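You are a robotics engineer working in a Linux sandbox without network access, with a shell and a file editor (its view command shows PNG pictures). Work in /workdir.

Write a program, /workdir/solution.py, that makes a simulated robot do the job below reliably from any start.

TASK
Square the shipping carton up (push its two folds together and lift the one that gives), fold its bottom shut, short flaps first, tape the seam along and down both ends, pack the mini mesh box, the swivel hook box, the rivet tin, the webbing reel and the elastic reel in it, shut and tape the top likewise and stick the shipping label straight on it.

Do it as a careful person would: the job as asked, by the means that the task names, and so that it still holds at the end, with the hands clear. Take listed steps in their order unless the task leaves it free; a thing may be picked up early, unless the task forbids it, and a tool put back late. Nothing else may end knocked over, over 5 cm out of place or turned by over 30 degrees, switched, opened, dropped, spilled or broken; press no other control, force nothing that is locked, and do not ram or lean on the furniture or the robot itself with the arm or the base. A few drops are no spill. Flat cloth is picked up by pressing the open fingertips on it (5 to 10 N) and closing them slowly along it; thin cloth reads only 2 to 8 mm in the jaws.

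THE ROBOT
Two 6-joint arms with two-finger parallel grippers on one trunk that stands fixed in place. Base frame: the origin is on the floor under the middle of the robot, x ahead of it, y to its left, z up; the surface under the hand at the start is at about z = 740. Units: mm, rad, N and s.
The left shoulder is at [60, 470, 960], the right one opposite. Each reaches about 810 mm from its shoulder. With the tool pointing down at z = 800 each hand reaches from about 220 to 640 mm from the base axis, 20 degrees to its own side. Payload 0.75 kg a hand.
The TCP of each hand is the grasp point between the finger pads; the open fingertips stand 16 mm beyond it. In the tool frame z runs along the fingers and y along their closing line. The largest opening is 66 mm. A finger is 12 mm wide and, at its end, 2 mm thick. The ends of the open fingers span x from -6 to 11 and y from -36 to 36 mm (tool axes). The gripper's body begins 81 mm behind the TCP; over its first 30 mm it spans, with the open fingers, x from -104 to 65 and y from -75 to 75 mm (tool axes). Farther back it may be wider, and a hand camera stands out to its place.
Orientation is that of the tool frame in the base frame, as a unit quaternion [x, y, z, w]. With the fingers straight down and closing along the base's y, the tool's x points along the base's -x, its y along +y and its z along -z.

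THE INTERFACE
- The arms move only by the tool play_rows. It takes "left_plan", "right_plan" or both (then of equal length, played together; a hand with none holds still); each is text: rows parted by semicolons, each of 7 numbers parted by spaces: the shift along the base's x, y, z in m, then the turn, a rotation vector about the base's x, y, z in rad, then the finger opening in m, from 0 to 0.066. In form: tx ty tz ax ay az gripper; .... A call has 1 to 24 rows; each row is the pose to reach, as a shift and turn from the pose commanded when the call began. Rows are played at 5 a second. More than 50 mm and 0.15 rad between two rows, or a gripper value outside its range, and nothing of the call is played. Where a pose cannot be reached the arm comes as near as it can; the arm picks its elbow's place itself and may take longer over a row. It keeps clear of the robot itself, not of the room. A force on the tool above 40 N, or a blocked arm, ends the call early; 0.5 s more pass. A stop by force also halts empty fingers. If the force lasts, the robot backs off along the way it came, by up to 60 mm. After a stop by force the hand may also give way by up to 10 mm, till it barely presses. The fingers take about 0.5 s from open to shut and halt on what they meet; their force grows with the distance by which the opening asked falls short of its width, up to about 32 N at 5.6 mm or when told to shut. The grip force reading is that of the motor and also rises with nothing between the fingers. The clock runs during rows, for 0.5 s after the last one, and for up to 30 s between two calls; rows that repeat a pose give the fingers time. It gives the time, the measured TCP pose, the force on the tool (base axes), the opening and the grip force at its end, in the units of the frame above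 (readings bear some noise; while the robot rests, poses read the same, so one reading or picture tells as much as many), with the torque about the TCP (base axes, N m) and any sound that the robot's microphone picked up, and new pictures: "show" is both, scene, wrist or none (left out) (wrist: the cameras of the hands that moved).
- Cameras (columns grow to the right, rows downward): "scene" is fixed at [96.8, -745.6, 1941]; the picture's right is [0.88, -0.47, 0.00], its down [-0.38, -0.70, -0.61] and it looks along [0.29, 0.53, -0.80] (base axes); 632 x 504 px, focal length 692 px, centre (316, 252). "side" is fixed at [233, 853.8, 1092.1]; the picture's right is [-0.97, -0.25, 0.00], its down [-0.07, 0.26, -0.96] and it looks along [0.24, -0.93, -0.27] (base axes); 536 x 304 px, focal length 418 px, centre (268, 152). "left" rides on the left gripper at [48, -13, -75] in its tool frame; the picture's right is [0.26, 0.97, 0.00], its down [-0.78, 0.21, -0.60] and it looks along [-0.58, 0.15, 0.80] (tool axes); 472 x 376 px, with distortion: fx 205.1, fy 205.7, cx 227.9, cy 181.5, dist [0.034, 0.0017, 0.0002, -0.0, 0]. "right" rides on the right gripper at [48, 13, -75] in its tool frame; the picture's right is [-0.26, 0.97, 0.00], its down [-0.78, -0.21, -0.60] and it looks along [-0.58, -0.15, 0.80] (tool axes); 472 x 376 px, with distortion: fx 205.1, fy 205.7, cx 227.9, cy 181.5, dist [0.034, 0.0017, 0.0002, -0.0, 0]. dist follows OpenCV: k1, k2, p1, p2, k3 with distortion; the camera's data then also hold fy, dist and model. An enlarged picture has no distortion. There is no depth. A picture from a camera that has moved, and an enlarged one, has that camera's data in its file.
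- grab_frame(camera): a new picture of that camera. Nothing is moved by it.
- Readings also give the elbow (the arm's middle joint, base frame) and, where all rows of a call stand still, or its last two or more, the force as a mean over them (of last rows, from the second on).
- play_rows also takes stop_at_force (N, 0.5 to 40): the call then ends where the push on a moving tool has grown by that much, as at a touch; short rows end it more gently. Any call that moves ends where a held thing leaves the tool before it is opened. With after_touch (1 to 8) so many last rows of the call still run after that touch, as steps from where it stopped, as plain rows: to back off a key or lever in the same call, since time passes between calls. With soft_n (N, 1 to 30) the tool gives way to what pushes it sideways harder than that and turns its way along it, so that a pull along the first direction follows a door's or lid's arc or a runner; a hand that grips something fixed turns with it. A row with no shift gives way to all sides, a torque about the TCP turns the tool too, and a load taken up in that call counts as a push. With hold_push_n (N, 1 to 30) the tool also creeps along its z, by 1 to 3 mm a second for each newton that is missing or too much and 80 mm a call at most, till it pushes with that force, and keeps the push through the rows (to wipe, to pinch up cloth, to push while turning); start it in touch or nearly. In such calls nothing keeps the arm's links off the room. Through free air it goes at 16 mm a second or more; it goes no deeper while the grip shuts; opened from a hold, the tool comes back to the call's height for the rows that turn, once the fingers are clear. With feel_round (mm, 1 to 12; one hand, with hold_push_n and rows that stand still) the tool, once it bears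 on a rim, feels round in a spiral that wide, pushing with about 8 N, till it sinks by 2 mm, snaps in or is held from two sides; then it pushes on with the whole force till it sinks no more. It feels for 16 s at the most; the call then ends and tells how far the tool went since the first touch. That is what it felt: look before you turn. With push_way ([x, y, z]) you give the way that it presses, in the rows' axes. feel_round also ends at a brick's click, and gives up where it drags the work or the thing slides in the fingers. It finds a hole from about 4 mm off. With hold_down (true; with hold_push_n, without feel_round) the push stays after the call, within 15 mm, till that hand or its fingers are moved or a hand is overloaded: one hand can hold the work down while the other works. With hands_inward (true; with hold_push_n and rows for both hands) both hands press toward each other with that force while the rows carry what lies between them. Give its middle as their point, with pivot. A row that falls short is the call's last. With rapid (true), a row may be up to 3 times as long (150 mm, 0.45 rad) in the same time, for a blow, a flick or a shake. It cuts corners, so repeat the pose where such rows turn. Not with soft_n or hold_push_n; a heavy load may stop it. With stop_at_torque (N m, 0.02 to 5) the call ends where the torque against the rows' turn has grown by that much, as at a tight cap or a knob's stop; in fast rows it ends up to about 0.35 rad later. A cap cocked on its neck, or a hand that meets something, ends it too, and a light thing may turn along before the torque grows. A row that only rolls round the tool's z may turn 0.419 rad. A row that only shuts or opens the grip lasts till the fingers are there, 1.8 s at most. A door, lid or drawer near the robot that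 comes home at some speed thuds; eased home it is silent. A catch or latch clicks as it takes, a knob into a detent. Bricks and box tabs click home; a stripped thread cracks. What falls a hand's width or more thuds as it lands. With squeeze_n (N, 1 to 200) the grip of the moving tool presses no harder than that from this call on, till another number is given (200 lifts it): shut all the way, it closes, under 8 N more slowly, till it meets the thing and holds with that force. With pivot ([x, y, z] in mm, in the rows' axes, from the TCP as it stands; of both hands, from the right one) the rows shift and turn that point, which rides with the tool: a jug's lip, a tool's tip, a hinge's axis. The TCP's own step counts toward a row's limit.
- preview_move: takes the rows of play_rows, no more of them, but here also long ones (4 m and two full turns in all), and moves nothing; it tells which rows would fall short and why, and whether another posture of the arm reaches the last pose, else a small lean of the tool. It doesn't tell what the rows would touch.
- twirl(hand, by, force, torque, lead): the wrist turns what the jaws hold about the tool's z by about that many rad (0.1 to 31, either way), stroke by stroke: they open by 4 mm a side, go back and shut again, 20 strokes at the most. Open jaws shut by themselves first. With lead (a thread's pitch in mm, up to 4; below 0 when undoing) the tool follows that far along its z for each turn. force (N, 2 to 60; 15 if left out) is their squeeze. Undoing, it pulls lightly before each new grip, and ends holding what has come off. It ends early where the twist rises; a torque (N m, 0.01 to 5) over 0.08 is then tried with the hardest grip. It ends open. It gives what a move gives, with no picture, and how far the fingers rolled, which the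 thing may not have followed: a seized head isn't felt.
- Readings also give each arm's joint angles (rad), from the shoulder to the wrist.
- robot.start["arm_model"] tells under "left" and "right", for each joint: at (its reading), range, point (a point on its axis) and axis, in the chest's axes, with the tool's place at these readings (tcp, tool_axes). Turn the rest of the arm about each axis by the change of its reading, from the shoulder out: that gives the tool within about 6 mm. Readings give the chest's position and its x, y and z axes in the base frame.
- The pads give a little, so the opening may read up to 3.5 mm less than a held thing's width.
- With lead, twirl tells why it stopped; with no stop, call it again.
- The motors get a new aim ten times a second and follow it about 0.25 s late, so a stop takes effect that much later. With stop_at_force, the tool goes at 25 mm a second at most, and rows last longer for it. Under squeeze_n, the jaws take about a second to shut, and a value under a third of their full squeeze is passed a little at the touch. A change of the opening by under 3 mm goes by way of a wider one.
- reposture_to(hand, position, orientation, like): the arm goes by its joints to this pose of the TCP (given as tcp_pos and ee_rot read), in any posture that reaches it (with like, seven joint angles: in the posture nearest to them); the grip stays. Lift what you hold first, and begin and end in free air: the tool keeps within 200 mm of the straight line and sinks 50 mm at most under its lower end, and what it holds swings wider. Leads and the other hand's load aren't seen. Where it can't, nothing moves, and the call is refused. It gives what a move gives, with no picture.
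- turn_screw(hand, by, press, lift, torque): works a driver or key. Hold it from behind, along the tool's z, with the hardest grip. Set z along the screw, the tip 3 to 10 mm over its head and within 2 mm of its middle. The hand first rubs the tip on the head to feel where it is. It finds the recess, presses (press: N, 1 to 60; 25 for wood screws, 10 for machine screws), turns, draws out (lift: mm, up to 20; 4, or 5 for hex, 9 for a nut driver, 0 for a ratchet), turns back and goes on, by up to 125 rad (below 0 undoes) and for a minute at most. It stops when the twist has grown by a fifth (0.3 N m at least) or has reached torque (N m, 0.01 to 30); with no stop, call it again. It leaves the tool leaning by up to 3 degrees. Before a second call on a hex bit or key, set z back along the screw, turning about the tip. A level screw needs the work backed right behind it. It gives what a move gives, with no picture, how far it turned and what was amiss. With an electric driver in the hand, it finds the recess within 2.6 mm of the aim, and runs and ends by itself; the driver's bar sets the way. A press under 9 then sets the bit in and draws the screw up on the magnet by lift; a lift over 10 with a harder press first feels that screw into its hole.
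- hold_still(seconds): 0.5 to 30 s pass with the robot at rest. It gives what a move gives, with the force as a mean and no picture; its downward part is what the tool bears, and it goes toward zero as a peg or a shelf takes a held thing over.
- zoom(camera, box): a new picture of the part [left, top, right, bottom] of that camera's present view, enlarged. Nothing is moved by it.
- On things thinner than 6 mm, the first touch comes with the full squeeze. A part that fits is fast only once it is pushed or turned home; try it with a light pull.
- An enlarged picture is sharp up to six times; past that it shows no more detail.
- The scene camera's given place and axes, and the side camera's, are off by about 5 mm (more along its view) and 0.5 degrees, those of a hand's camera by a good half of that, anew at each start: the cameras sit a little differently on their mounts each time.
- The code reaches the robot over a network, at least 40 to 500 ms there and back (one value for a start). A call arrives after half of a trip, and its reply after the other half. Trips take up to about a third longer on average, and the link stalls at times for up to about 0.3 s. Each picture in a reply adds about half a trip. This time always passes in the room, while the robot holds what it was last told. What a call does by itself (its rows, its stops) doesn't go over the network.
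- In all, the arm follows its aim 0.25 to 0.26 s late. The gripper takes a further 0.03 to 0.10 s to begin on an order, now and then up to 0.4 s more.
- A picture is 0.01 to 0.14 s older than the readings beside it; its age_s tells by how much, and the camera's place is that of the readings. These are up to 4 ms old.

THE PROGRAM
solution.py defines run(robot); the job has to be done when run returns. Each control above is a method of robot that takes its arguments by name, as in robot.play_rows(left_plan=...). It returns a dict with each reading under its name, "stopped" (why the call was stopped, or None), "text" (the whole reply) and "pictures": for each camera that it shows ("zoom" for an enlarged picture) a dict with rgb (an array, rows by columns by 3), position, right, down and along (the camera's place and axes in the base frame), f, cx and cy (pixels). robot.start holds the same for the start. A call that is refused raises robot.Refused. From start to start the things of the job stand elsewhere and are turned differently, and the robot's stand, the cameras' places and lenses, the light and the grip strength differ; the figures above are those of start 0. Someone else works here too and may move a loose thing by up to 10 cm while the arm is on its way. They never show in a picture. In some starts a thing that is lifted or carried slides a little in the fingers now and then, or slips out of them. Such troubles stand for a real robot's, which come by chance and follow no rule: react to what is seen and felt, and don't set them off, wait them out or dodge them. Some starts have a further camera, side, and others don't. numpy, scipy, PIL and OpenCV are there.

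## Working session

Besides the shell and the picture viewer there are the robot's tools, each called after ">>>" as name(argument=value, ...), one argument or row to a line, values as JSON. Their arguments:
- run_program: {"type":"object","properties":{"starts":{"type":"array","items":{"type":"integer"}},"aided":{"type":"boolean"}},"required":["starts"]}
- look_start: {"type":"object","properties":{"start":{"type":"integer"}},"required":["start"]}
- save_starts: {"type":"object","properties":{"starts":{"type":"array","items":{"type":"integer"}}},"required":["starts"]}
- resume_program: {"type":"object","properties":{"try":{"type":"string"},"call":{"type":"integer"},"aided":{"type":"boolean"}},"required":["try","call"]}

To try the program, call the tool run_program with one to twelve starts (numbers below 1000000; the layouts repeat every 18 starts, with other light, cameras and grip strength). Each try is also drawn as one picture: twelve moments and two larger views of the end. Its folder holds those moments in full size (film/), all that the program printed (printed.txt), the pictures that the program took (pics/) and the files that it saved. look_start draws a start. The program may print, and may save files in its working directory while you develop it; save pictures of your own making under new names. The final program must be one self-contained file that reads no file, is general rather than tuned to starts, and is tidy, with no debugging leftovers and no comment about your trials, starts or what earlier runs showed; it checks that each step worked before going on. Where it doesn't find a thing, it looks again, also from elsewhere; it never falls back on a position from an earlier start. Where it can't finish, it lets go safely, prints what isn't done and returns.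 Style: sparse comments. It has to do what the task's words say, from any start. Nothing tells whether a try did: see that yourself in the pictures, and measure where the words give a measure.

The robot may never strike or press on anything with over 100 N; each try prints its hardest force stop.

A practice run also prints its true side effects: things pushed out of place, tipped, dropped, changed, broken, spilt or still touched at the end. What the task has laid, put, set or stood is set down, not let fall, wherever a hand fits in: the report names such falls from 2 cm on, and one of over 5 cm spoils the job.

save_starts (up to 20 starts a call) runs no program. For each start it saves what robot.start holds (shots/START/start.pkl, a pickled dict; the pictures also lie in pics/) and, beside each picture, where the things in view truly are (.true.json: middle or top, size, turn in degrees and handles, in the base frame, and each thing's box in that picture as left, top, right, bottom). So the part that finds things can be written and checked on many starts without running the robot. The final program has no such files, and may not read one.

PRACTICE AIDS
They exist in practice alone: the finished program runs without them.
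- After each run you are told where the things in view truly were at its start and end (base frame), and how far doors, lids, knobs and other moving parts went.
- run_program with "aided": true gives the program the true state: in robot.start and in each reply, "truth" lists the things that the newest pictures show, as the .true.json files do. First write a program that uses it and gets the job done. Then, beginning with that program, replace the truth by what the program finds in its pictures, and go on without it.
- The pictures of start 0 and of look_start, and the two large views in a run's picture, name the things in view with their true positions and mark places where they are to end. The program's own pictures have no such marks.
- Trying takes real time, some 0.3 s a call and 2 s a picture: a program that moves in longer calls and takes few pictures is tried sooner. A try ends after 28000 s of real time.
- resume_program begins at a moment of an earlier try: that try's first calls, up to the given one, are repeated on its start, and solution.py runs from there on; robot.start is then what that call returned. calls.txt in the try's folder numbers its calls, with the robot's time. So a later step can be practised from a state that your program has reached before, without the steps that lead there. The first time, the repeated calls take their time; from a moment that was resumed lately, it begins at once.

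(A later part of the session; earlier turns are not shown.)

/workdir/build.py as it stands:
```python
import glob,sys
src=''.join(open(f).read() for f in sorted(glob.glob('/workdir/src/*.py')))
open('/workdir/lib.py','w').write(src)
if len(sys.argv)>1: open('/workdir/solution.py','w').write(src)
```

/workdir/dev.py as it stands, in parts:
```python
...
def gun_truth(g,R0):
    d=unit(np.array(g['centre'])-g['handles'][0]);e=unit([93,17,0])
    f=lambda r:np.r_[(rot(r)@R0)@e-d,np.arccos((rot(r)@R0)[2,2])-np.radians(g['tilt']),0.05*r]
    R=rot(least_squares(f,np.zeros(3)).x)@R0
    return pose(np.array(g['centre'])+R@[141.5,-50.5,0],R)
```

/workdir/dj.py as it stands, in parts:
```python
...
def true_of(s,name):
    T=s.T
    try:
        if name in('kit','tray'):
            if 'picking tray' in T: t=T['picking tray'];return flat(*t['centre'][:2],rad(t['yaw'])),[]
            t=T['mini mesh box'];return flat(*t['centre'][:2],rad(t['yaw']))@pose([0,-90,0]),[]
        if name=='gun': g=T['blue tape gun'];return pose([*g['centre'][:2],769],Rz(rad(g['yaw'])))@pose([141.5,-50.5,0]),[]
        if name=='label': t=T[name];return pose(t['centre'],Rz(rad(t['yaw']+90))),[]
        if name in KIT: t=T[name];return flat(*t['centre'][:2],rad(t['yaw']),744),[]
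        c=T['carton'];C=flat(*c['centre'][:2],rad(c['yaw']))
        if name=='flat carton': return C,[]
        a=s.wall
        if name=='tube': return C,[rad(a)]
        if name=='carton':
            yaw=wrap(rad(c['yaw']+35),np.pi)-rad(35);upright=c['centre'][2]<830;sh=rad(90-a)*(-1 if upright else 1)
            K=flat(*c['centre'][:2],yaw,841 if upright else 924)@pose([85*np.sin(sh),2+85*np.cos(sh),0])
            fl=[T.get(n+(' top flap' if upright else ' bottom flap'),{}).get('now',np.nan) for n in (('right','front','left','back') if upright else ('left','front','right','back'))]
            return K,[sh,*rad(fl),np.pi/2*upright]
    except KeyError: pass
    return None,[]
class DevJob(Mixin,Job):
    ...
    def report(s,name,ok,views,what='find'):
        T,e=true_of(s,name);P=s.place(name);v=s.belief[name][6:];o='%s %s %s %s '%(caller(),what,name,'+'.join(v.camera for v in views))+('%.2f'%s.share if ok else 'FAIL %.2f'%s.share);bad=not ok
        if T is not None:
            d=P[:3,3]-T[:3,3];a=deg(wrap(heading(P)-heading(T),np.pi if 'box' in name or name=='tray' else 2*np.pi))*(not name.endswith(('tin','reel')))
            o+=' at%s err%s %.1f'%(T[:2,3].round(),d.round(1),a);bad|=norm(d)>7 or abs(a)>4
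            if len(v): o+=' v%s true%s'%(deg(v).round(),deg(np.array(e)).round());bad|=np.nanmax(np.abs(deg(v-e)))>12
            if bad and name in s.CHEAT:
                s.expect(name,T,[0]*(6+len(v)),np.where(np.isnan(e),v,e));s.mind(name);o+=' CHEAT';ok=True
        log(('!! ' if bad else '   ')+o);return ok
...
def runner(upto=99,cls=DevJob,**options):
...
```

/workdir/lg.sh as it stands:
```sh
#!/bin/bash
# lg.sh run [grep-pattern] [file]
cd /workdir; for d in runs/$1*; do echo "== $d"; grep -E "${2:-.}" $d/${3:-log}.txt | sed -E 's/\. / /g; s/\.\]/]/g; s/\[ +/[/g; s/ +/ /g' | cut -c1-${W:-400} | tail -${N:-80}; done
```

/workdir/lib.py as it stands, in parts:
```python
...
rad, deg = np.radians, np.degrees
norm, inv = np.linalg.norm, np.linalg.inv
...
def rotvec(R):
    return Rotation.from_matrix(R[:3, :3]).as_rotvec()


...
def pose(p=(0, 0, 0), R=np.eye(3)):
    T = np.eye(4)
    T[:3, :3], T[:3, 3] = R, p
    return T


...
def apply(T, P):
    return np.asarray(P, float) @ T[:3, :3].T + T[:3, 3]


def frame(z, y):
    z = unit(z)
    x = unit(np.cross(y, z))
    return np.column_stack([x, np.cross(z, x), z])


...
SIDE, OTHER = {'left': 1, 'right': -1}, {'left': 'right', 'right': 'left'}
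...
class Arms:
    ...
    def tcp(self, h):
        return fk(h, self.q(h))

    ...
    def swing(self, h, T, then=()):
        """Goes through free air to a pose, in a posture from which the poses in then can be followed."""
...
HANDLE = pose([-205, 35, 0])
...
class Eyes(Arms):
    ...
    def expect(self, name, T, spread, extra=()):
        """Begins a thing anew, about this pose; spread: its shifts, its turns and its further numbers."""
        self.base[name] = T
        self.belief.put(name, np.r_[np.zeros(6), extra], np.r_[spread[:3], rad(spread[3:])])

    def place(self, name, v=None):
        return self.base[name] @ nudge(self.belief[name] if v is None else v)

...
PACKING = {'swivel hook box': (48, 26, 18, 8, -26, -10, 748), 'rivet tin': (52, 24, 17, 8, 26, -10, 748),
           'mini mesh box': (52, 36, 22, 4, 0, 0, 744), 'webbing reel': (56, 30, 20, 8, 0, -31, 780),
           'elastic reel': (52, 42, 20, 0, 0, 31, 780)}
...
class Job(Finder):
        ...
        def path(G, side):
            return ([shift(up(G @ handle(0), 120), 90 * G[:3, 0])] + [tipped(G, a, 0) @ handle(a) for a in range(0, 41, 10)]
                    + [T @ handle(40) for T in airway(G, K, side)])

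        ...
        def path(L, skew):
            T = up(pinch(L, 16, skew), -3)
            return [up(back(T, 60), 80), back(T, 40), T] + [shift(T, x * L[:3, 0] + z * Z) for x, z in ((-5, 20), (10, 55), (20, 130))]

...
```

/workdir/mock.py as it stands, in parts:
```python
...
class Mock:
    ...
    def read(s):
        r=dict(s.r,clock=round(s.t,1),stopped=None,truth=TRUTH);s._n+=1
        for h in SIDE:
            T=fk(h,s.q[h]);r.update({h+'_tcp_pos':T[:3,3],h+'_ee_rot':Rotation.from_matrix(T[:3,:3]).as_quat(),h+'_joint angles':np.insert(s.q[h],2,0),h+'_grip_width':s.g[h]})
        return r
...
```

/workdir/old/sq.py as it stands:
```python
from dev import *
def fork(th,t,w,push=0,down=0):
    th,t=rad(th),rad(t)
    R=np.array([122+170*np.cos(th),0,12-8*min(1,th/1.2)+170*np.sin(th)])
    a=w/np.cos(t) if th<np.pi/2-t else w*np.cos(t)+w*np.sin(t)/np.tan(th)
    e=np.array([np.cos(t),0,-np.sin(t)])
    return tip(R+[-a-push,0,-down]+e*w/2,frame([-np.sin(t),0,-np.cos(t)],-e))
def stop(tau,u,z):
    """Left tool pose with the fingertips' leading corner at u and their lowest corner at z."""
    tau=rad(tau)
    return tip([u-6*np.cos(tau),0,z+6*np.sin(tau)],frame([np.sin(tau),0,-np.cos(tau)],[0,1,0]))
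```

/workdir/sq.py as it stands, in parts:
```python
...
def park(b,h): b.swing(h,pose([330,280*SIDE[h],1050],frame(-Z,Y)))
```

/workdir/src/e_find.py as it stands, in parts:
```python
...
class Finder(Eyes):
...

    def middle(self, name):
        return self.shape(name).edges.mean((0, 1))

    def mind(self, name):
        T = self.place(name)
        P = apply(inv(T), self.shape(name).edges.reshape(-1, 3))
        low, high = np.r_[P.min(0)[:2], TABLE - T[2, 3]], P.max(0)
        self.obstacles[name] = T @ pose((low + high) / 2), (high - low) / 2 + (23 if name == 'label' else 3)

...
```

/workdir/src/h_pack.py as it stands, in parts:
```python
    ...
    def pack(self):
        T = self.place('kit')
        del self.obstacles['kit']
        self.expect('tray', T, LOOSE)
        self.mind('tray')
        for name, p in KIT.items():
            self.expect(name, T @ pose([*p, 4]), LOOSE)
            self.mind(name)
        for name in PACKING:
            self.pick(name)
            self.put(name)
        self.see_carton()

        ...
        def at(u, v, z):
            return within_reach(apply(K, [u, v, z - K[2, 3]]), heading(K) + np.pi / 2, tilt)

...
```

```bash
cd /workdir && python3 - <<'E'
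s=open('src/e_find.py').read()
s=s.replace('''    def middle(self, name):''','''    def park(self, h):
        self.swing(h, pose([350, 340 * SIDE[h], 1010], frame(-Z, Y)))

    def middle(self, name):''')
open('src/e_find.py','w').write(s)
s=open('src/h_pack.py').read()
s=s.replace('''        for name in PACKING:
''','''        self.park('right')
        for name in PACKING:
''')
open('src/h_pack.py','w').write(s)
s=open('dj.py').read()
s=s.replace("        if name=='label':","        if name=='held gun': return gun_truth(T['blue tape gun'],s.place(name)[:3,:3])@HANDLE,[]\n        if name=='label':")
s=s.replace("            if len(v): o+=","""            if name=='held gun':
                K=true_of(s,'carton')[0];G=T@inv(HANDLE);Gb=P@inv(HANDLE);H=HANDLE@inv(P)@s.tcp('right');o=o[:o.index(' at[')]+' roller%s err%s rot%s H%s a%.0f'%(apply(inv(K),G[:3,3]).round(),((Gb-G)[:3,3]@K[:3,:3]).round(),deg(rotvec(inv(G)@Gb)).round(),H[:3,3].round(),deg(np.arctan2(H[0,2],-H[2,2])));bad=not ok or norm((Gb-G)[:3,3])>7
                o+=' '+','.join(n for n in s.now if 'tape' in n and 'gun' not in n)
            if len(v): o+=""")
s=s.replace("""s.expect(name,T,[0]*(6+len(v)),np.where(np.isnan(e),v,e));s.mind(name);o+=""","""s.expect(name,T,[0]*(6+len(v)),np.where(np.isnan(e),v,e));name=='held gun' or s.mind(name);o+=""")
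open('dj.py','w').write(s)
E
for S in 0 1 2 3 4 5 6 7 8; do python3 dry.py $S; done 2>&1 | grep -v "^  stretch" > /tmp/d1.txt & cd /workdir; sleep 1; for S in 9 10 11 12 13 14 15 16 17; do python3 dry.py $S; done 2>&1 | grep -v "^  stretch" > /tmp/d2.txt; wait; cat /tmp/d1.txt /tmp/d2.txt | cut -c1-150
```

```text
  skew 10
0 t 1181 calls 482 tray [0. 0.]
  skew 5
1 t 1160 calls 481 tray [0. 0.]
  skew 15
2 t 1143 calls 477 tray [0. 0.]
  ! make_room:1087 drag_carton:1135 {'lease': 5} [0.74, 0.51, 2.05, 1.05, 0.17, -1.78]
  skew 20
3 t 1183 calls 483 tray [0. 0.]
  skew 10
4 t 1204 calls 489 tray [0. 0.]
  skew 15
5 t 1167 calls 482 tray [0. 0.]
  skew 5
6 t 1155 calls 480 tray [0. 0.]
  skew 10
7 t 1163 calls 478 tray [0. 0.]
  skew 0
8 t 1178 calls 481 tray [0. 0.]
  skew 0
9 t 1163 calls 480 tray [0. 0.]
  skew 15
10 t 1171 calls 481 tray [0. 0.]
  skew 0
11 t 1175 calls 481 tray [0. 0.]
  skew 0
12 t 1167 calls 478 tray [0. 0.]
  skew 0
13 t 1118 calls 453 tray [0. 0.]
  skew 25
14 t 1199 calls 486 tray [0. 0.]
  skew 0
15 t 1107 calls 451 tray [0. 0.]
  skew 0
16 t 1150 calls 478 tray [0. 0.]
  skew 20
17 t 1166 calls 480 tray [0. 0.]
```

```bash
cd /workdir && python3 build.py && cat > solution.py <<'E'
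import sys; sys.path.insert(0,'/workdir')
from dj import *
run=runner(CHEAT=('tube','carton','held gun'),SNAP=('bend_short','crack_long','gather_long','shut_long','turn_over','bend','spread_long'))
E
```

```text
(no output)
```

>>> run_program(
  starts=[0,3,13,16],
  aided=true,
)

```text
start 0: the program ran to its end; ended at 323 s after 169 calls; force stops 0; side effects: picking tray was pushed out of place; picture: runs/083_start0/film.png
truly, at the start (base frame, mm): shipping carton middle [445.0, -60.0, 742.0], turned -84.0 degrees; mini mesh box middle [599.0, 242.0, 762.0], turned -106.0 degrees; shipping carton inside top [400.0, -65.0, 828.0], turned -84.0 degrees; swivel hook box middle [529.0, 308.0, 757.0], turned -106.0 degrees; rivet tin middle [502.0, 210.0, 756.0], turned -106.0 degrees; webbing reel middle [447.0, 337.0, 759.0], turned -106.0 degrees; elastic reel middle [420.0, 240.0, 765.0], turned -106.0 degrees; shipping label middle [636.0, -415.0, 815.0], turned -95.0 degrees; shipping carton left bottom flap middle [351.0, -35.0, 749.0], turned to 0.0 degrees (shut 90.0, open 0.0); shipping carton front bottom flap middle [351.0, -70.0, 742.0], turned to 0.0 degrees (shut 90.0, open 0.0); shipping carton left wall middle [441.0, -25.0, 749.0], turned to 2.0 degrees (shut 90.0, open 0.0); picking tray middle [512.0, 266.0, 746.0], turned -106.0 degrees; shipping carton back bottom flap middle [370.0, -239.0, 752.0], turned to 0.0 degrees (shut 90.0, open 0.0); shipping carton back wall middle [463.0, -229.0, 752.0], turned to 178.0 degrees (shut 90.0, open 0.0); shipping carton left top flap middle [530.0, -15.0, 749.0], turned to 0.0 degrees (shut 90.0, open 0.0); shipping carton right bottom flap middle [378.0, -274.0, 745.0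], turned to -0.0 degrees (shut 90.0, open 0.0)
truly, at the end (base frame, mm): shipping carton middle [366.0, -73.0, 876.0], turned -33.0 degrees; mini mesh box middle [580.0, 357.0, 762.0], turned -106.0 degrees; shipping carton inside top [414.0, -1.0, 921.0], turned -33.0 degrees; swivel hook box middle [512.0, 424.0, 757.0], turned -106.0 degrees; rivet tin middle [483.0, 326.0, 756.0], turned -106.0 degrees; webbing reel middle [430.0, 453.0, 759.0], turned -106.0 degrees; elastic reel middle [401.0, 358.0, 765.0], turned -106.0 degrees; shipping label middle [636.0, -415.0, 815.0], turned -95.0 degrees; shipping carton left bottom flap middle [315.0, 65.0, 966.0], turned to 0.0 degrees (shut 90.0, open 0.0); shipping carton left wall middle [315.0, 65.0, 876.0], turned to 87.7 degrees (shut 90.0, open 0.0); shipping carton front bottom flap middle [366.0, -73.0, 970.0], turned to 0.2 degrees (shut 90.0, open 0.0); shipping carton back bottom flap middle [467.0, 68.0, 970.0], turned to -0.4 degrees (shut 90.0, open 0.0); shipping carton back wall middle [467.0, 68.0, 876.0], turned to 92.3 degrees (shut 90.0, open 0.0); shipping carton left top flap middle [315.0, 65.0, 787.0], turned to 0.0 degrees (shut 90.0, open 0.0); shipping carton right bottom flap middle [485.0, -46.0, 937.0], turned to 72.0 degrees (shut 90.0, open 0.0); shipping carton front top flap middle [366.0, -73.0, 783.0], turned to 1.1 degrees (shut 90.0, open 0.0)
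truly, parts that move: shipping carton left bottom flap turns from 90 (shut) to 0 (open) degrees: 0 at the start, 0 to 0 on the way, 0 at the end; shipping carton front bottom flap turns from 90 (shut) to 0 (open) degrees: 0 at the start, 0 to 0.2 on the way, 0.2 at the end; shipping carton left wall turns from 90 (shut) to 0 (open) degrees: 2 at the start, 2 to 135 on the way, 87.7 at the end; shipping carton back bottom flap turns from 90 (shut) to 0 (open) degrees: 0 at the start, -0.4 to 0 on the way, -0.4 at the end; shipping carton back wall turns from 90 (shut) to 0 (open) degrees: 178 at the start, 45 to 178 on the way, 92.3 at the end; shipping carton left top flap turns from 90 (shut) to 0 (open) degrees: 0 at the start, 0 to 0 on the way, 0 at the end; shipping carton right bottom flap turns from 90 (shut) to 0 (open) degrees: -0 at the start, -0 to 123.8 on the way, 72 at the end; shipping carton front top flap turns from 90 (shut) to 0 (open) degrees: 0 at the start, -0.5 to 1.1 on the way, 1.1 at the end

start 3: the program ran to its end; ended at 377 s after 215 calls; force stops 0; side effects: picking tray was pushed out of place; picture: runs/083_start3/film.png
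truly, at the start (base frame, mm): shipping carton middle [484.0, -4.0, 742.0], turned -120.0 degrees; mini mesh box middle [550.0, 313.0, 762.0], turned 96.0 degrees; shipping carton inside top [445.0, 18.0, 828.0], turned -120.0 degrees; swivel hook box middle [639.0, 277.0, 757.0], turned 96.0 degrees; rivet tin middle [629.0, 379.0, 756.0], turned 96.0 degrees; webbing reel middle [726.0, 281.0, 759.0], turned 96.0 degrees; elastic reel middle [716.0, 381.0, 765.0], turned 96.0 degrees; shipping label middle [697.0, -387.0, 815.0], turned -78.0 degrees; shipping carton back bottom flap middle [319.0, -106.0, 752.0], turned to 0.0 degrees (shut 90.0, open 0.0); shipping carton back wall middle [400.0, -152.0, 752.0], turned to 178.0 degrees (shut 90.0, open 0.0); shipping carton right bottom flap middle [305.0, -138.0, 745.0], turned to -0.0 degrees (shut 90.0, open 0.0); shipping carton right wall middle [383.0, -183.0, 745.0], turned to 2.0 degrees (shut 90.0, open 0.0); shipping carton front bottom flap middle [402.0, 42.0, 742.0], turned to 0.0 degrees (shut 90.0, open 0.0); shipping carton left bottom flap middle [423.0, 71.0, 749.0], turned to 0.0 degrees (shut 90.0, open 0.0); shipping carton back top flap middle [482.0, -198.0, 752.0], turned to 0.0 degrees (shut 90.0, open 0.0); shipping carton left wall middle [501.0, 26.0, 749.0], turned to 2.0 degrees (shut 90.0, open 0.0)
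truly, at the end (base frame, mm): shipping carton middle [392.0, -114.0, 876.0], turned -40.0 degrees; mini mesh box middle [398.0, 371.0, 762.0], turned 97.0 degrees; shipping carton inside top [448.0, -48.0, 921.0], turned -40.0 degrees; swivel hook box middle [488.0, 336.0, 757.0], turned 97.0 degrees; rivet tin middle [476.0, 438.0, 756.0], turned 97.0 degrees; webbing reel middle [575.0, 341.0, 759.0], turned 97.0 degrees; elastic reel middle [563.0, 441.0, 765.0], turned 97.0 degrees; shipping label middle [697.0, -387.0, 815.0], turned -78.0 degrees; shipping carton left bottom flap middle [358.0, 29.0, 966.0], turned to 0.0 degrees (shut 90.0, open 0.0); shipping carton left wall middle [358.0, 29.0, 876.0], turned to 87.7 degrees (shut 90.0, open 0.0); shipping carton front bottom flap middle [392.0, -114.0, 970.0], turned to 0.1 degrees (shut 90.0, open 0.0); shipping carton back bottom flap middle [509.0, 15.0, 970.0], turned to 0.0 degrees (shut 90.0, open 0.0); shipping carton back wall middle [509.0, 15.0, 876.0], turned to 92.3 degrees (shut 90.0, open 0.0); shipping carton left top flap middle [358.0, 29.0, 787.0], turned to 0.0 degrees (shut 90.0, open 0.0); shipping carton right bottom flap middle [513.0, -100.0, 936.0], turned to 73.3 degrees (shut 90.0, open 0.0); shipping carton front top flap middle [393.0, -113.0, 783.0], turned to 1.0 degrees (shut 90.0, open 0.0)
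truly, parts that move: shipping carton back bottom flap turns from 90 (shut) to 0 (open) degrees: 0 at the start, 0 to 0 on the way, 0 at the end; shipping carton back wall turns from 90 (shut) to 0 (open) degrees: 178 at the start, 45 to 178 on the way, 92.3 at the end; shipping carton right bottom flap turns from 90 (shut) to 0 (open) degrees: -0 at the start, -0 to 122.4 on the way, 73.3 at the end; shipping carton right wall turns from 90 (shut) to 0 (open) degrees: 2 at the start, 2 to 135 on the way, 87.7 at the end; shipping carton front bottom flap turns from 90 (shut) to 0 (open) degrees: 0 at the start, 0 to 0.1 on the way, 0.1 at the end; shipping carton left bottom flap turns from 90 (shut) to 0 (open) degrees: 0 at the start, 0 to 0 on the way, 0 at the end; shipping carton back top flap turns from 90 (shut) to 0 (open) degrees: 0 at the start, 0 to 1.3 on the way, 0.8 at the end; shipping carton left wall turns from 90 (shut) to 0 (open) degrees: 2 at the start, 2 to 135 on the way, 87.7 at the end

start 13: the program ran to its end; ended at 290 s after 184 calls; force stops 0; side effects: none; picture: runs/083_start13/film.png
truly, at the start (base frame, mm): shipping carton middle [465.0, 38.0, 742.0], turned -100.0 degrees; mini mesh box middle [406.0, 343.0, 762.0], turned 97.0 degrees; shipping carton inside top [421.0, 46.0, 828.0], turned -100.0 degrees; swivel hook box middle [496.0, 309.0, 757.0], turned 97.0 degrees; rivet tin middle [484.0, 410.0, 756.0], turned 97.0 degrees; webbing reel middle [583.0, 314.0, 759.0], turned 97.0 degrees; elastic reel middle [571.0, 413.0, 765.0], turned 97.0 degrees; shipping label middle [672.0, -316.0, 815.0], turned -122.0 degrees; picking tray middle [496.0, 354.0, 746.0], turned 97.0 degrees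; shipping carton back bottom flap middle [342.0, -112.0, 752.0], turned to 0.0 degrees (shut 90.0, open 0.0); shipping carton front bottom flap middle [373.0, 55.0, 742.0], turned to 0.0 degrees (shut 90.0, open 0.0); shipping carton back wall middle [435.0, -129.0, 752.0], turned to 178.0 degrees (shut 90.0, open 0.0); shipping carton left bottom flap middle [383.0, 89.0, 749.0], turned to 0.0 degrees (shut 90.0, open 0.0); shipping carton left wall middle [471.0, 73.0, 749.0], turned to 2.0 degrees (shut 90.0, open 0.0); shipping carton left top flap middle [560.0, 57.0, 749.0], turned to 0.0 degrees (shut 90.0, open 0.0); shipping carton back top flap middle [527.0, -146.0, 752.0], turned to 0.0 degrees (shut 90.0, open 0.0)
truly, at the end (base frame, mm): shipping carton middle [363.0, -76.0, 876.0], turned -33.0 degrees; mini mesh box middle [388.0, 369.0, 762.0], turned 96.0 degrees; shipping carton inside top [411.0, -3.0, 921.0], turned -33.0 degrees; swivel hook box middle [477.0, 334.0, 757.0], turned 96.0 degrees; rivet tin middle [466.0, 435.0, 756.0], turned 96.0 degrees; webbing reel middle [564.0, 338.0, 759.0], turned 96.0 degrees; elastic reel middle [553.0, 437.0, 765.0], turned 96.0 degrees; shipping label middle [672.0, -316.0, 815.0], turned -122.0 degrees; shipping carton left bottom flap middle [312.0, 62.0, 966.0], turned to 0.0 degrees (shut 90.0, open 0.0); shipping carton left wall middle [312.0, 62.0, 876.0], turned to 87.7 degrees (shut 90.0, open 0.0); shipping carton front bottom flap middle [363.0, -76.0, 970.0], turned to 0.1 degrees (shut 90.0, open 0.0); shipping carton back bottom flap middle [464.0, 66.0, 970.0], turned to -0.2 degrees (shut 90.0, open 0.0); shipping carton back wall middle [464.0, 66.0, 876.0], turned to 92.3 degrees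 (shut 90.0, open 0.0); shipping carton left top flap middle [312.0, 62.0, 787.0], turned to 0.0 degrees (shut 90.0, open 0.0); shipping carton right bottom flap middle [481.0, -48.0, 936.0], turned to 73.4 degrees (shut 90.0, open 0.0); shipping carton front top flap middle [363.0, -75.0, 783.0], turned to 0.5 degrees (shut 90.0, open 0.0)
truly, parts that move: shipping carton back bottom flap turns from 90 (shut) to 0 (open) degrees: 0 at the start, -0.2 to 0 on the way, -0.2 at the end; shipping carton front bottom flap turns from 90 (shut) to 0 (open) degrees: 0 at the start, 0 to 0.1 on the way, 0.1 at the end; shipping carton back wall turns from 90 (shut) to 0 (open) degrees: 178 at the start, 45 to 178 on the way, 92.3 at the end; shipping carton left bottom flap turns from 90 (shut) to 0 (open) degrees: 0 at the start, 0 to 0 on the way, 0 at the end; shipping carton left wall turns from 90 (shut) to 0 (open) degrees: 2 at the start, 2 to 135 on the way, 87.7 at the end; shipping carton left top flap turns from 90 (shut) to 0 (open) degrees: 0 at the start, 0 to 0 on the way, 0 at the end; shipping carton back top flap turns from 90 (shut) to 0 (open) degrees: 0 at the start, 0 to 0 on the way, 0 at the end; shipping carton front top flap turns from 90 (shut) to 0 (open) degrees: 0 at the start, -0.5 to 0.5 on the way, 0.5 at the end

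start 16: the program ran to its end; ended at 660 s after 366 calls; force stops 2, the hardest at 43 N; side effects: picking tray was pushed out of place; picture: runs/083_start16/film.png
truly, at the start (base frame, mm): shipping carton middle [477.0, -42.0, 742.0], turned -83.0 degrees; mini mesh box middle [524.0, 330.0, 762.0], turned -2.0 degrees; shipping carton inside top [433.0, -47.0, 828.0], turned -83.0 degrees; swivel hook box middle [476.0, 246.0, 757.0], turned -2.0 degrees; rivet tin middle [578.0, 243.0, 756.0], turned -2.0 degrees; webbing reel middle [468.0, 160.0, 759.0], turned -2.0 degrees; elastic reel middle [568.0, 156.0, 765.0], turned -2.0 degrees; shipping label middle [709.0, -440.0, 815.0], turned -115.0 degrees; picking tray middle [521.0, 240.0, 746.0], turned -2.0 degrees; shipping carton front bottom flap middle [384.0, -53.0, 742.0], turned to 0.0 degrees (shut 90.0, open 0.0); shipping carton left bottom flap middle [384.0, -18.0, 749.0], turned to 0.0 degrees (shut 90.0, open 0.0); shipping carton back bottom flap middle [405.0, -222.0, 752.0], turned to 0.0 degrees (shut 90.0, open 0.0); shipping carton right bottom flap middle [413.0, -256.0, 745.0], turned to -0.0 degrees (shut 90.0, open 0.0); shipping carton left wall middle [473.0, -7.0, 749.0], turned to 2.0 degrees (shut 90.0, open 0.0); shipping carton back wall middle [498.0, -211.0, 752.0], turned to 178.0 degrees (shut 90.0, open 0.0); shipping carton right wall middle [502.0, -246.0, 745.0], turned to 2.0 degrees (shut 90.0, open 0.0)
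truly, at the end (base frame, mm): shipping carton middle [272.0, 2.0, 876.0], turned -58.0 degrees; mini mesh box middle [517.0, 472.0, 762.0], turned -2.0 degrees; shipping carton inside top [346.0, 49.0, 921.0], turned -58.0 degrees; swivel hook box middle [468.0, 389.0, 757.0], turned -2.0 degrees; rivet tin middle [570.0, 384.0, 756.0], turned -2.0 degrees; webbing reel middle [459.0, 302.0, 759.0], turned -2.0 degrees; elastic reel middle [559.0, 298.0, 765.0], turned -2.0 degrees; shipping label middle [709.0, -440.0, 815.0], turned -115.0 degrees; shipping carton front bottom flap middle [273.0, 3.0, 970.0], turned to 1.4 degrees (shut 90.0, open 0.0); shipping carton left bottom flap middle [303.0, 116.0, 934.0], turned to 75.5 degrees (shut 90.0, open 0.0); shipping carton back bottom flap middle [418.0, 95.0, 970.0], turned to 1.4 degrees (shut 90.0, open 0.0); shipping carton right bottom flap middle [389.0, -19.0, 936.0], turned to 72.2 degrees (shut 90.0, open 0.0); shipping carton left wall middle [280.0, 152.0, 876.0], turned to 89.9 degrees (shut 90.0, open 0.0); shipping carton right wall middle [411.0, -54.0, 876.0], turned to 89.9 degrees (shut 90.0, open 0.0); shipping carton back wall middle [419.0, 95.0, 876.0], turned to 90.1 degrees (shut 90.0, open 0.0); shipping carton left top flap middle [280.0, 152.0, 786.0], turned to 0.0 degrees (shut 90.0, open 0.0)
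truly, parts that move: shipping carton front bottom flap turns from 90 (shut) to 0 (open) degrees: 0 at the start, -1.7 to 8.7 on the way, 1.4 at the end; shipping carton left bottom flap turns from 90 (shut) to 0 (open) degrees: 0 at the start, 0 to 126.6 on the way, 75.5 at the end; shipping carton back bottom flap turns from 90 (shut) to 0 (open) degrees: 0 at the start, -1.5 to 8.7 on the way, 1.4 at the end; shipping carton right bottom flap turns from 90 (shut) to 0 (open) degrees: -0 at the start, -17.8 to 122.6 on the way, 72.2 at the end; shipping carton left wall turns from 90 (shut) to 0 (open) degrees: 2 at the start, 2 to 135 on the way, 89.9 at the end; shipping carton back wall turns from 90 (shut) to 0 (open) degrees: 178 at the start, 45 to 178 on the way, 90.1 at the end; shipping carton right wall turns from 90 (shut) to 0 (open) degrees: 2 at the start, 2 to 135 on the way, 89.9 at the end; shipping carton left top flap turns from 90 (shut) to 0 (open) degrees: 0 at the start, 0 to 0.1 on the way, 0 at the end
```

```bash
cd /workdir; N=5 ./lg.sh 083 "MARK [4-9]|bend|see_c|Fail|Error|STOP|OFF"; N=16 W=250 ./lg.sh 083_start13 "bend_short" trace
```

```text
== runs/083_start0
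OFF 185.1 [7, 2] False
 see_carton:1254 find carton left+right 0.94 at[368 15] err[-1.9 -2.9 0 ] -0.4 v[-1 -1 2 -2 -2 -1] true[-1 0 0 0 0 0]
MARK 4 t 269.4 real 190 cpu 14 C[320 -58 876] y-34 t90 W=91 
!! see_carton:1254 find carton left+right 0.92 at[416 -2] err[-1.9 -2.5 0 ] -0.7 v[2 0 1 -1 -2 -0] true[2 0 0 72 -0 0] CHEAT
lib.py", line 1261, in fold_short / lib.py", line 1279, in bend_short / lib.py", line 441, in swing / lib.Failed: the right hand cannot reach [561 -90 1010] / 
== runs/083_start13
OFF 156.4 [8, 3] False
 see_carton:1254 find carton left+right 0.95 at[364 11] err[0.9 -5.2 0 ] 0.2 v[-2 -1 1 -1 -2 -0] true[-2 0 0 0 0 0]
MARK 4 t 244.9 real 183 cpu 15 C[315 -61 876] y-36 t90 W=92 
 see_carton:1254 find carton left+right 0.96 at[413 -5] err[1.9 -5.8 0 ] -1.1 v[2 -1 1 74 -2 -0] true[2 0 0 73 -0 0]
lib.py", line 1261, in fold_short / lib.py", line 1279, in bend_short / lib.py", line 441, in swing / lib.Failed: the right hand cannot reach [558 -101 1010] / 
== runs/083_start16
 see_carton:1254 find carton left+right 0.89 at[349 49] err[0.6 -2.2 0 ] 0.6 v[2 76 1 73 -1 -0] true[2 76 -1 72 -0 0]
MARK 5 t 596.6 real 459 cpu 26 C[273 7 876] y-59 t90 W=88 LBF=76 RBF=72 
 see_carton:1254 find carton left+right 0.92 at[346 48] err[1 -1.2 0 ] 0.6 v[0 76 3 73 1 -0] true[0 76 1 72 1 0]
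 see_carton:1254 find carton left+right 0.92 at[346 48] err[0.8 -1.3 0 ] 0.6 v[0 76 3 73 0 0] true[0 76 1 72 1 0]
lib.py", line 1319, in crack_long / lib.py", line 1337, in check_long / lib.Failed: a long flap has not folded / 
== runs/083_start3
 see_carton:1254 find carton left+right 0.91 at[363 3] err[0.6 0.9 0 ] 0.3 v[-4 -1 2 -1 -3 -0] true[-4 0 0 -0 0 0]
MARK 4 t 274.4 real 199 cpu 15 C[314 -69 876] y-38 t90 W=94 
 see_carton:1254 find carton left+right 0.93 at[407 -21] err[1.9 1.7 0 ] -0.9 v[2 -0 -1 72 -1 -1] true[2 0 0 73 0 0]
 see_carton:1254 find carton left+right 0.94 at[450 -50] err[2.1 1.7 0 ] -0.4 v[2 -1 -1 74 -1 -1] true[2 0 0 73 0 0]
lib.py", line 1261, in fold_short / lib.py", line 1279, in bend_short / lib.py", line 441, in swing / lib.Failed: the right hand cannot reach [585 -153 1010] / 
== runs/083_start13
252.1 bend_short:1280 l p[240 96 1036] e[0 0 0] r0 F[1 -5 2] g60 | r p[504 -88 985] e[0 0 0] r0 F[-9 -7 -4] g0 | C[315 -61 876] y-36 t90 W=92 
253.6 bend_short:1281 l p[243 96 909] e[-2 4 1] r0 F[-1 -1 3] g60 | r p[493 -78 987] e[1 -1 3] r0 F[12 9 4] g0 | C[315 -61 876] y-36 t90 W=92 
254.4 bend_short:1282 l p[245 94 906] e[0 2 -2] r0 F[-2 4 0] g60 | r p[492 -76 986] e[-1 0 2] r0 F[2 2 -0] g0 | C[315 -61 876] y-36 t90 W=92 
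255.3 bend_short:1282 l p[245 91 908] e[0 -1 -0] r0 F[-1 5 -2] g60 | r p[492 -75 984] e[-1 2 0] r0 F[8 6 3] g0 | C[315 -61 876] y-36 t90 W=92 
256.7 bend_short:1283 l p[260 80 905] e[-1 -0 -3] r1 F[-3 6 1] g60 | r p[476 -65 984] e[3 -3 -0] r1 F[12 8 3] g0 | C[314 -60 876] y-36 t90 W=91 
258.9 bend_short:1284 l p[260 77 906] e[-1 -3 -2] r1 F[-5 5 2] g60 | r p[428 -28 970] e[-7 2 0] r1 F[4 -2 0] g0 | C[315 -60 877] y-35 t90 W=90 RBF=52 
261.8 bend_short:1285 l p[263 77 907] e[2 -3 -1] r1 F[-1 4 -0] g60 | r p[453 -21 873] e[-4 1 -2] r0 F[1 2 4] g0 | C[357 -72 876] y-33 t90 W=88 RBF=122 
275.8 bend_short:1287 r p[447 -16 950] e[-2 -1 -4] r1 F[-0 -1 -4] g0 | C[363 -76 876] y-33 t90 W=88 RBF=73 
277.8 bend_short:1288 l p[242 93 1033] e[1 -3 -1] r1 F[0 -0 -4] g60 | r p[507 -86 993] e[2 -1 -1] r1 F[-9 -7 -4] g0 | C[363 -76 876] y-33 t90 W=88 RBF=73 
```

```bash
cd /workdir && grep -n -A16 -E "^def (shorts|shorts2)\(" fl.py pk.py | cut -c1-330; N=50 W=250 ./lg.sh 083_start16 "bend_short:128[457]|crack" trace; ./lg.sh 083_start16 "STOP"
```

```text
fl.py:20:def shorts(b,K,deep=dict(left=(30,-50),right=(40,-36))):
fl.py-21-    pts=[(-30,72),(-6,72),(18,68),(38,52),(42,24),(38,0)]
fl.py-22-    P={h:[poke(K,h,x,z,y=y) for (x,z),y in zip(pts+[deep[h]],(10,10,10,15,28,32,32))] for h in both}
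fl.py-23-    for h in both: b.swing(h,up(P[h][0],30),P[h])
fl.py-24-    b.move(**{h:P[h][0] for h in both},gl=0,gr=0);b.settle(**{h:P[h][0] for h in both})
fl.py-25-    b.move(**P,step=10,press=both);b.st();b.snap('short');b.robot.hold_still(seconds=10)
fl.py-26-    b.move(**{h:[poke(K,h,42,0),poke(K,h,42,30)] for h in both},step=6);b.snap('rest')
fl.py-27-    b.move(**{h:[poke(K,h,42,60),poke(K,h,0,110)] for h in both},step=30);b.snap('rest')
fl.py-28-def onflap(K,h,a,r,u=-20,w=54):
fl.py-29-    s=SIDE[h];A=rad(a);n=np.array([0,s*np.cos(A),np.sin(A)]);p=np.array([u,s*(87-r*np.sin(A)),4+r*np.cos(A)])+2*n
fl.py-30-    return K@(touch(p-Y*w/2,n,lean(33,0),Y) if h=='left' else touch(p,n,lean(42,100),X))
fl.py-31-def longs(b,K):
fl.py-32-    L=lambda *p:[onflap(K,'left',*x) for x in p];R=lambda *p:[onflap(K,'right',*x) for x in p];y=K[:3,1]
fl.py-33-    wall=lambda o,z,u=-20:shift(R((0,z,u))[0],-o*y)
fl.py-34-    b.move(**{h:[back(b.goal[h],20),up(back(b.goal[h],50),140)] for h in both})
fl.py-35-    l0=shift(L((0,36))[0],14*y)
fl.py-36-    b.swing('right',wall(18,110),R((0,72),(90,40)));b.swing('left',up(l0,90),L((0,36),(90,58)))
--
pk.py:109:def shorts2(b,K,deep=dict(left=(30,-50),right=(34,-46))):
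pk.py-110-    P=lambda h,*pts:[poke(K,h,x,z,y=y) for x,z,y in pts]
pk.py-111-    wall=lambda h,o,z=-16:K@touch([-124-o,0,z],-X,lean(33,0),Y) if h=='left' else poke(K,h,-10-o,z,y=10)
pk.py-112-    fold=((-6,60,8),(20,55,8),(44,46,12),(46,22,26),(38,0,32))
pk.py-113-    for h,o in (('right','left'),('left','right')):
pk.py-114-        u=SIDE[h]*K[:3,0];f='f'+h[0]
pk.py-115-        b.swing(o,wall(o,25,115 if o=='left' else 60),[wall(o,0)]);b.swing(h,P(h,(-30,108,10))[0],P(h,*fold))
pk.py-116-        b.move(**{'g'+o[0]:60*(o=='left'),'g'+h[0]:0},hold=2)
pk.py-117-        b.move(**{o:wall(o,20),h:P(h,(-30,60,8))});b.settle(**{o:wall(o,20),h:P(h,(-30,60,8))[0]})
pk.py-118-        b.move(**{o:wall(o,0),h:P(h,fold[0])},step=10,press=both)
pk.py-119-        b.move(**{h:P(h,*fold[1:3]),f:[5*u,6*u],'f'+o[0]:-4*u},step=8,press=both);b.st();b.snap('crack')
pk.py-120-        b.move(**{h:P(h,*fold[3:],(*deep[h],32)),f:0,'f'+o[0]:0},step=10,press=both);b.st();b.snap('short');b.robot.hold_still(seconds=10)
pk.py-121-        b.move(**{h:[poke(K,h,42,0),poke(K,h,42,30)]},step=6)
pk.py-122-        b.move(**{h:[poke(K,h,42,60),poke(K,h,0,110)],o:[wall(o,20),wall(o,25,110 if o=='left' else 60)]},step=30);b.snap('rest')
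== runs/083_start16
315.8 bend_short:1284 l p[261 82 908] e[0 -1 0] r1 F[-5 6 2] g60 | r p[457 -53 987] e[24 -21 17] r3 F[10 -6 23] g6 | C[313 -58 876] y-33 t90 W=87 RBF=9 
318.4 bend_short:1285 l p[257 81 908] e[0 0 0] r0 F[-1 2 -2] g60 | r p[482 -39 986] e[26 -16 111] r8 F[4 2 5] g3 | C[323 -41 877] y-33 t91 W=86 RBF=-3 
334.1 bend_short:1287 r p[473 -39 985] e[27 -22 31] r4 F[1 -10 7] g4 | C[319 -42 876] y-33 t91 W=85 RBF=2 
366.6 bend_short:1284 l p[268 57 911] e[4 -3 3] r1 F[-2 4 0] g60 | r p[399 -109 980] e[10 -6 10] r1 F[3 -11 26] g14 | C[272 -91 876] y-54 t91 W=88 RBF=30 
368.7 bend_short:1285 l p[267 58 910] e[0 0 0] r0 F[1 0 1] g60 | r p[406 -104 983] e[-7 -1 108] r4 F[-2 -7 9] g12 | C[277 -86 877] y-53 t92 W=87 RBF=28 
383.1 bend_short:1287 r p[397 -83 928] e[-9 11 -26] r1 F[1 -1 2] g0 | C[294 -89 876] y-63 t90 W=88 FBF=-2 RBF=89 
414.3 bend_short:1284 l p[316 52 910] e[2 -2 2] r1 F[-4 5 1] g60 | r p[409 -105 971] e[-12 16 1] r2 F[-4 -5 -0] g0 | C[297 -99 876] y-61 t90 W=88 RBF=57 
417.7 bend_short:1285 l p[315 52 910] e[2 -2 2] r1 F[-0 -1 1] g60 | r p[442 -122 876] e[-3 2 1] r0 F[-0 2 4] g0 | BTF=7 C[322 -129 876] y-63 t90 W=87 RBF=121 
432.6 bend_short:1287 r p[439 -114 952] e[-1 0 -2] r0 F[1 1 -4] g0 | C[326 -135 876] y-63 t90 W=88 RBF=73 
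463.1 bend_short:1284 l p[382 -27 968] e[1 -2 -2] r1 F[-7 17 -3] g0 | r p[479 -210 910] e[2 2 2] r0 F[0 -4 -2] g0 | C[328 -136 877] y-63 t90 W=87 LBF=46 RBF=73 
466.6 bend_short:1285 l p[394 -4 883] e[1 -0 8] r1 F[2 -2 5] g0 | r p[479 -209 911] e[3 3 3] r1 F[2 -0 -0] g0 | BTF=8 C[314 -95 876] y-63 t90 W=87 LBF=124 RBF=72 
481.4 bend_short:1287 l p[398 -12 949] e[1 1 -5] r0 F[-4 10 -3] g0 | C[309 -84 876] y-62 t90 W=88 LBF=76 RBF=72 
512.4 bend_short:1284 l p[364 18 967] e[0 -9 -3] r1 F[-4 9 -2] g0 | r p[455 -149 908] e[-5 11 0] r1 F[-4 -6 0] g0 | C[305 -76 876] y-63 t90 W=87 LBF=76 RBF=72 
515.9 bend_short:1285 l p[377 47 875] e[2 -0 0] r1 F[1 -3 8] g0 | r p[461 -156 908] e[2 4 0] r0 F[-4 -1 0] g0 | BTF=8 C[297 -43 876] y-60 t90 W=88 LBF=123 RBF=72 
530.8 bend_short:1287 l p[382 37 953] e[1 -1 -1] r0 F[-1 1 -4] g0 | C[293 -38 876] y-61 t90 W=88 LBF=76 RBF=72 
561.5 bend_short:1284 l p[346 66 970] e[2 -7 -1] r1 F[-4 6 -3] g0 | r p[437 -98 907] e[-7 12 -1] r1 F[0 -0 2] g0 | C[287 -28 876] y-61 t90 W=88 LBF=76 RBF=72 
564.9 bend_short:1285 l p[356 95 877] e[1 -0 1] r1 F[0 -1 3] g0 | r p[443 -106 907] e[-1 4 -1] r0 F[-5 -5 -0] g0 | BTF=7 C[275 3 876] y-59 t90 W=88 LBF=122 RBF=72 
579.8 bend_short:1287 l p[361 84 952] e[1 -1 -2] r0 F[-1 -0 -4] g0 | C[273 7 876] y-59 t90 W=88 LBF=76 RBF=72 
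611.0 crack_long:1306 l p[403 105 1051] e[0 0 0] r0 F[3 -4 0] g54 | r p[243 2 1034] e[0 0 0] r0 F[1 1 2] g0 | C[273 7 876] y-59 t90 W=88 LBF=76 RBF=72 
612.8 crack_long:1307 l p[406 107 966] e[1 2 2] r0 F[1 -1 2] g54 | r p[244 1 999] e[-1 -4 1] r0 F[1 0 3] g0 | BTF=7 C[273 7 876] y-59 t90 W=88 LBF=76 RBF=72 
614.2 crack_long:1308 l p[406 105 963] e[0 1 -1] r0 F[0 0 4] g54 | r p[244 7 997] e[-0 1 -1] r0 F[-2 -5 -1] g0 | BTF=7 C[273 7 876] y-59 t90 W=88 LBF=76 RBF=72 
615.6 crack_long:1308 r p[242 6 1000] e[-2 1 2] r0 F[2 7 0] g0 | BTF=7 C[273 7 876] y-59 t90 W=88 LBF=76 RBF=72 
617.1 crack_long:1308 r p[245 5 999] e[0 0 1] r0 F[1 3 1] g0 | BTF=7 C[273 7 876] y-59 t90 W=88 LBF=76 RBF=72 
619.1 crack_long:1309 l p[393 96 966] e[-1 -2 2] r0 F[6 -5 -0] g54 | r p[259 15 996] e[-0 0 -2] r0 F[-3 -5 -0] g0 | BTF=7 C[273 7 876] y-59 t90 W=88 LBF=76 RBF=72 
621.2 crack_long:1310 l p[388 93 965] e[-5 -4 1] r1 F[12 -1 0] g55 | r p[264 33 991] e[-17 5 -4] r2 F[-10 -9 0] g0 | BBF=7 BTF=6 C[273 4 878] y-59 t91 W=90 FBF=9 LBF=76 RBF=72 
623.9 crack_long:1311 l p[408 112 966] e[14 15 2] r2 F[13 4 -3] g56 | r p[274 62 964] e[-38 15 -7] r4 F[-13 -9 2] g0 | BBF=7 C[286 35 876] y-64 t90 W=90 FBF=9 LBF=76 RBF=72 
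628.0 crack_long:1312 l p[394 98 966] e[-0 1 2] r0 F[4 -3 -0] g54 | r p[259 13 913] e[-1 -2 -3] r0 F[-2 -4 1] g0 | BBF=2 C[278 6 876] y-57 t90 W=88 LBF=76 RBF=72 
630.3 crack_long:1314 l p[394 96 993] e[-0 -1 1] r1 F[6 -6 1] g54 | C[277 6 876] y-57 t90 W=88 LBF=76 RBF=72 
632.1 crack_long:1315 l p[374 84 996] e[-2 -1 6] r1 F[12 -1 4] g55 | BBF=9 C[268 -2 876] y-59 t89 W=90 LBF=76 RBF=72 
634.4 crack_long:1316 l p[375 83 985] e[22 12 11] r3 F[9 5 12] g55 | BBF=9 C[264 -4 876] y-59 t90 W=90 FTF=5 LBF=76 RBF=72 
636.7 crack_long:1317 l p[384 92 991] e[-1 1 -1] r0 F[-4 6 -2] g54 | BBF=3 C[272 2 876] y-58 t89 W=90 LBF=76 RBF=72 
639.0 crack_long:1318 l p[377 85 1051] e[1 -1 -1] r0 F[1 0 -5] g54 | r p[235 -1 997] e[1 0 -1] r0 F[0 0 -3] g0 | C[272 2 876] y-58 t90 W=90 LBF=76 RBF=72 
== runs/083_start16
STOP 104.8 stopped in row 4 (left hand): the held thing left the tool; the commanded pose is now the measured o (array([512., 391., 767]), [0.03, 0.67, 1.65, 0.46, 0.87, -0.32])
STOP 318.4 stopped in row 7 (right hand): the force on the tool passed its limit at 40 N (the readings are from (array([252., 85., 923]), [1.25, 0.08, 2.06, -0.58, 0.59, 1.03]) (array([480., -44., 1002]), [0.74, 0.57, 1.01, 0.18, 1.12, -0.23])
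STOP 368.7 stopped in row 4 (right hand): the force on the tool passed its limit at 43 N (the readings are from (array([264., 63., 925]), [1.15, 0.11, 2.03, -0.23, 0.43, 0.35]) (array([404., -108., 999]), [0.79, 0.22, 1.55, 0.06, 0.95, 0.13])
STOP 383.1 stopped in row 12 (right hand): the held thing left the tool; the commanded pose is now the measured (array([396., -86., 944]), [0.82, 0.32, 1.57, 0.1, 0.87, 0.16])
```

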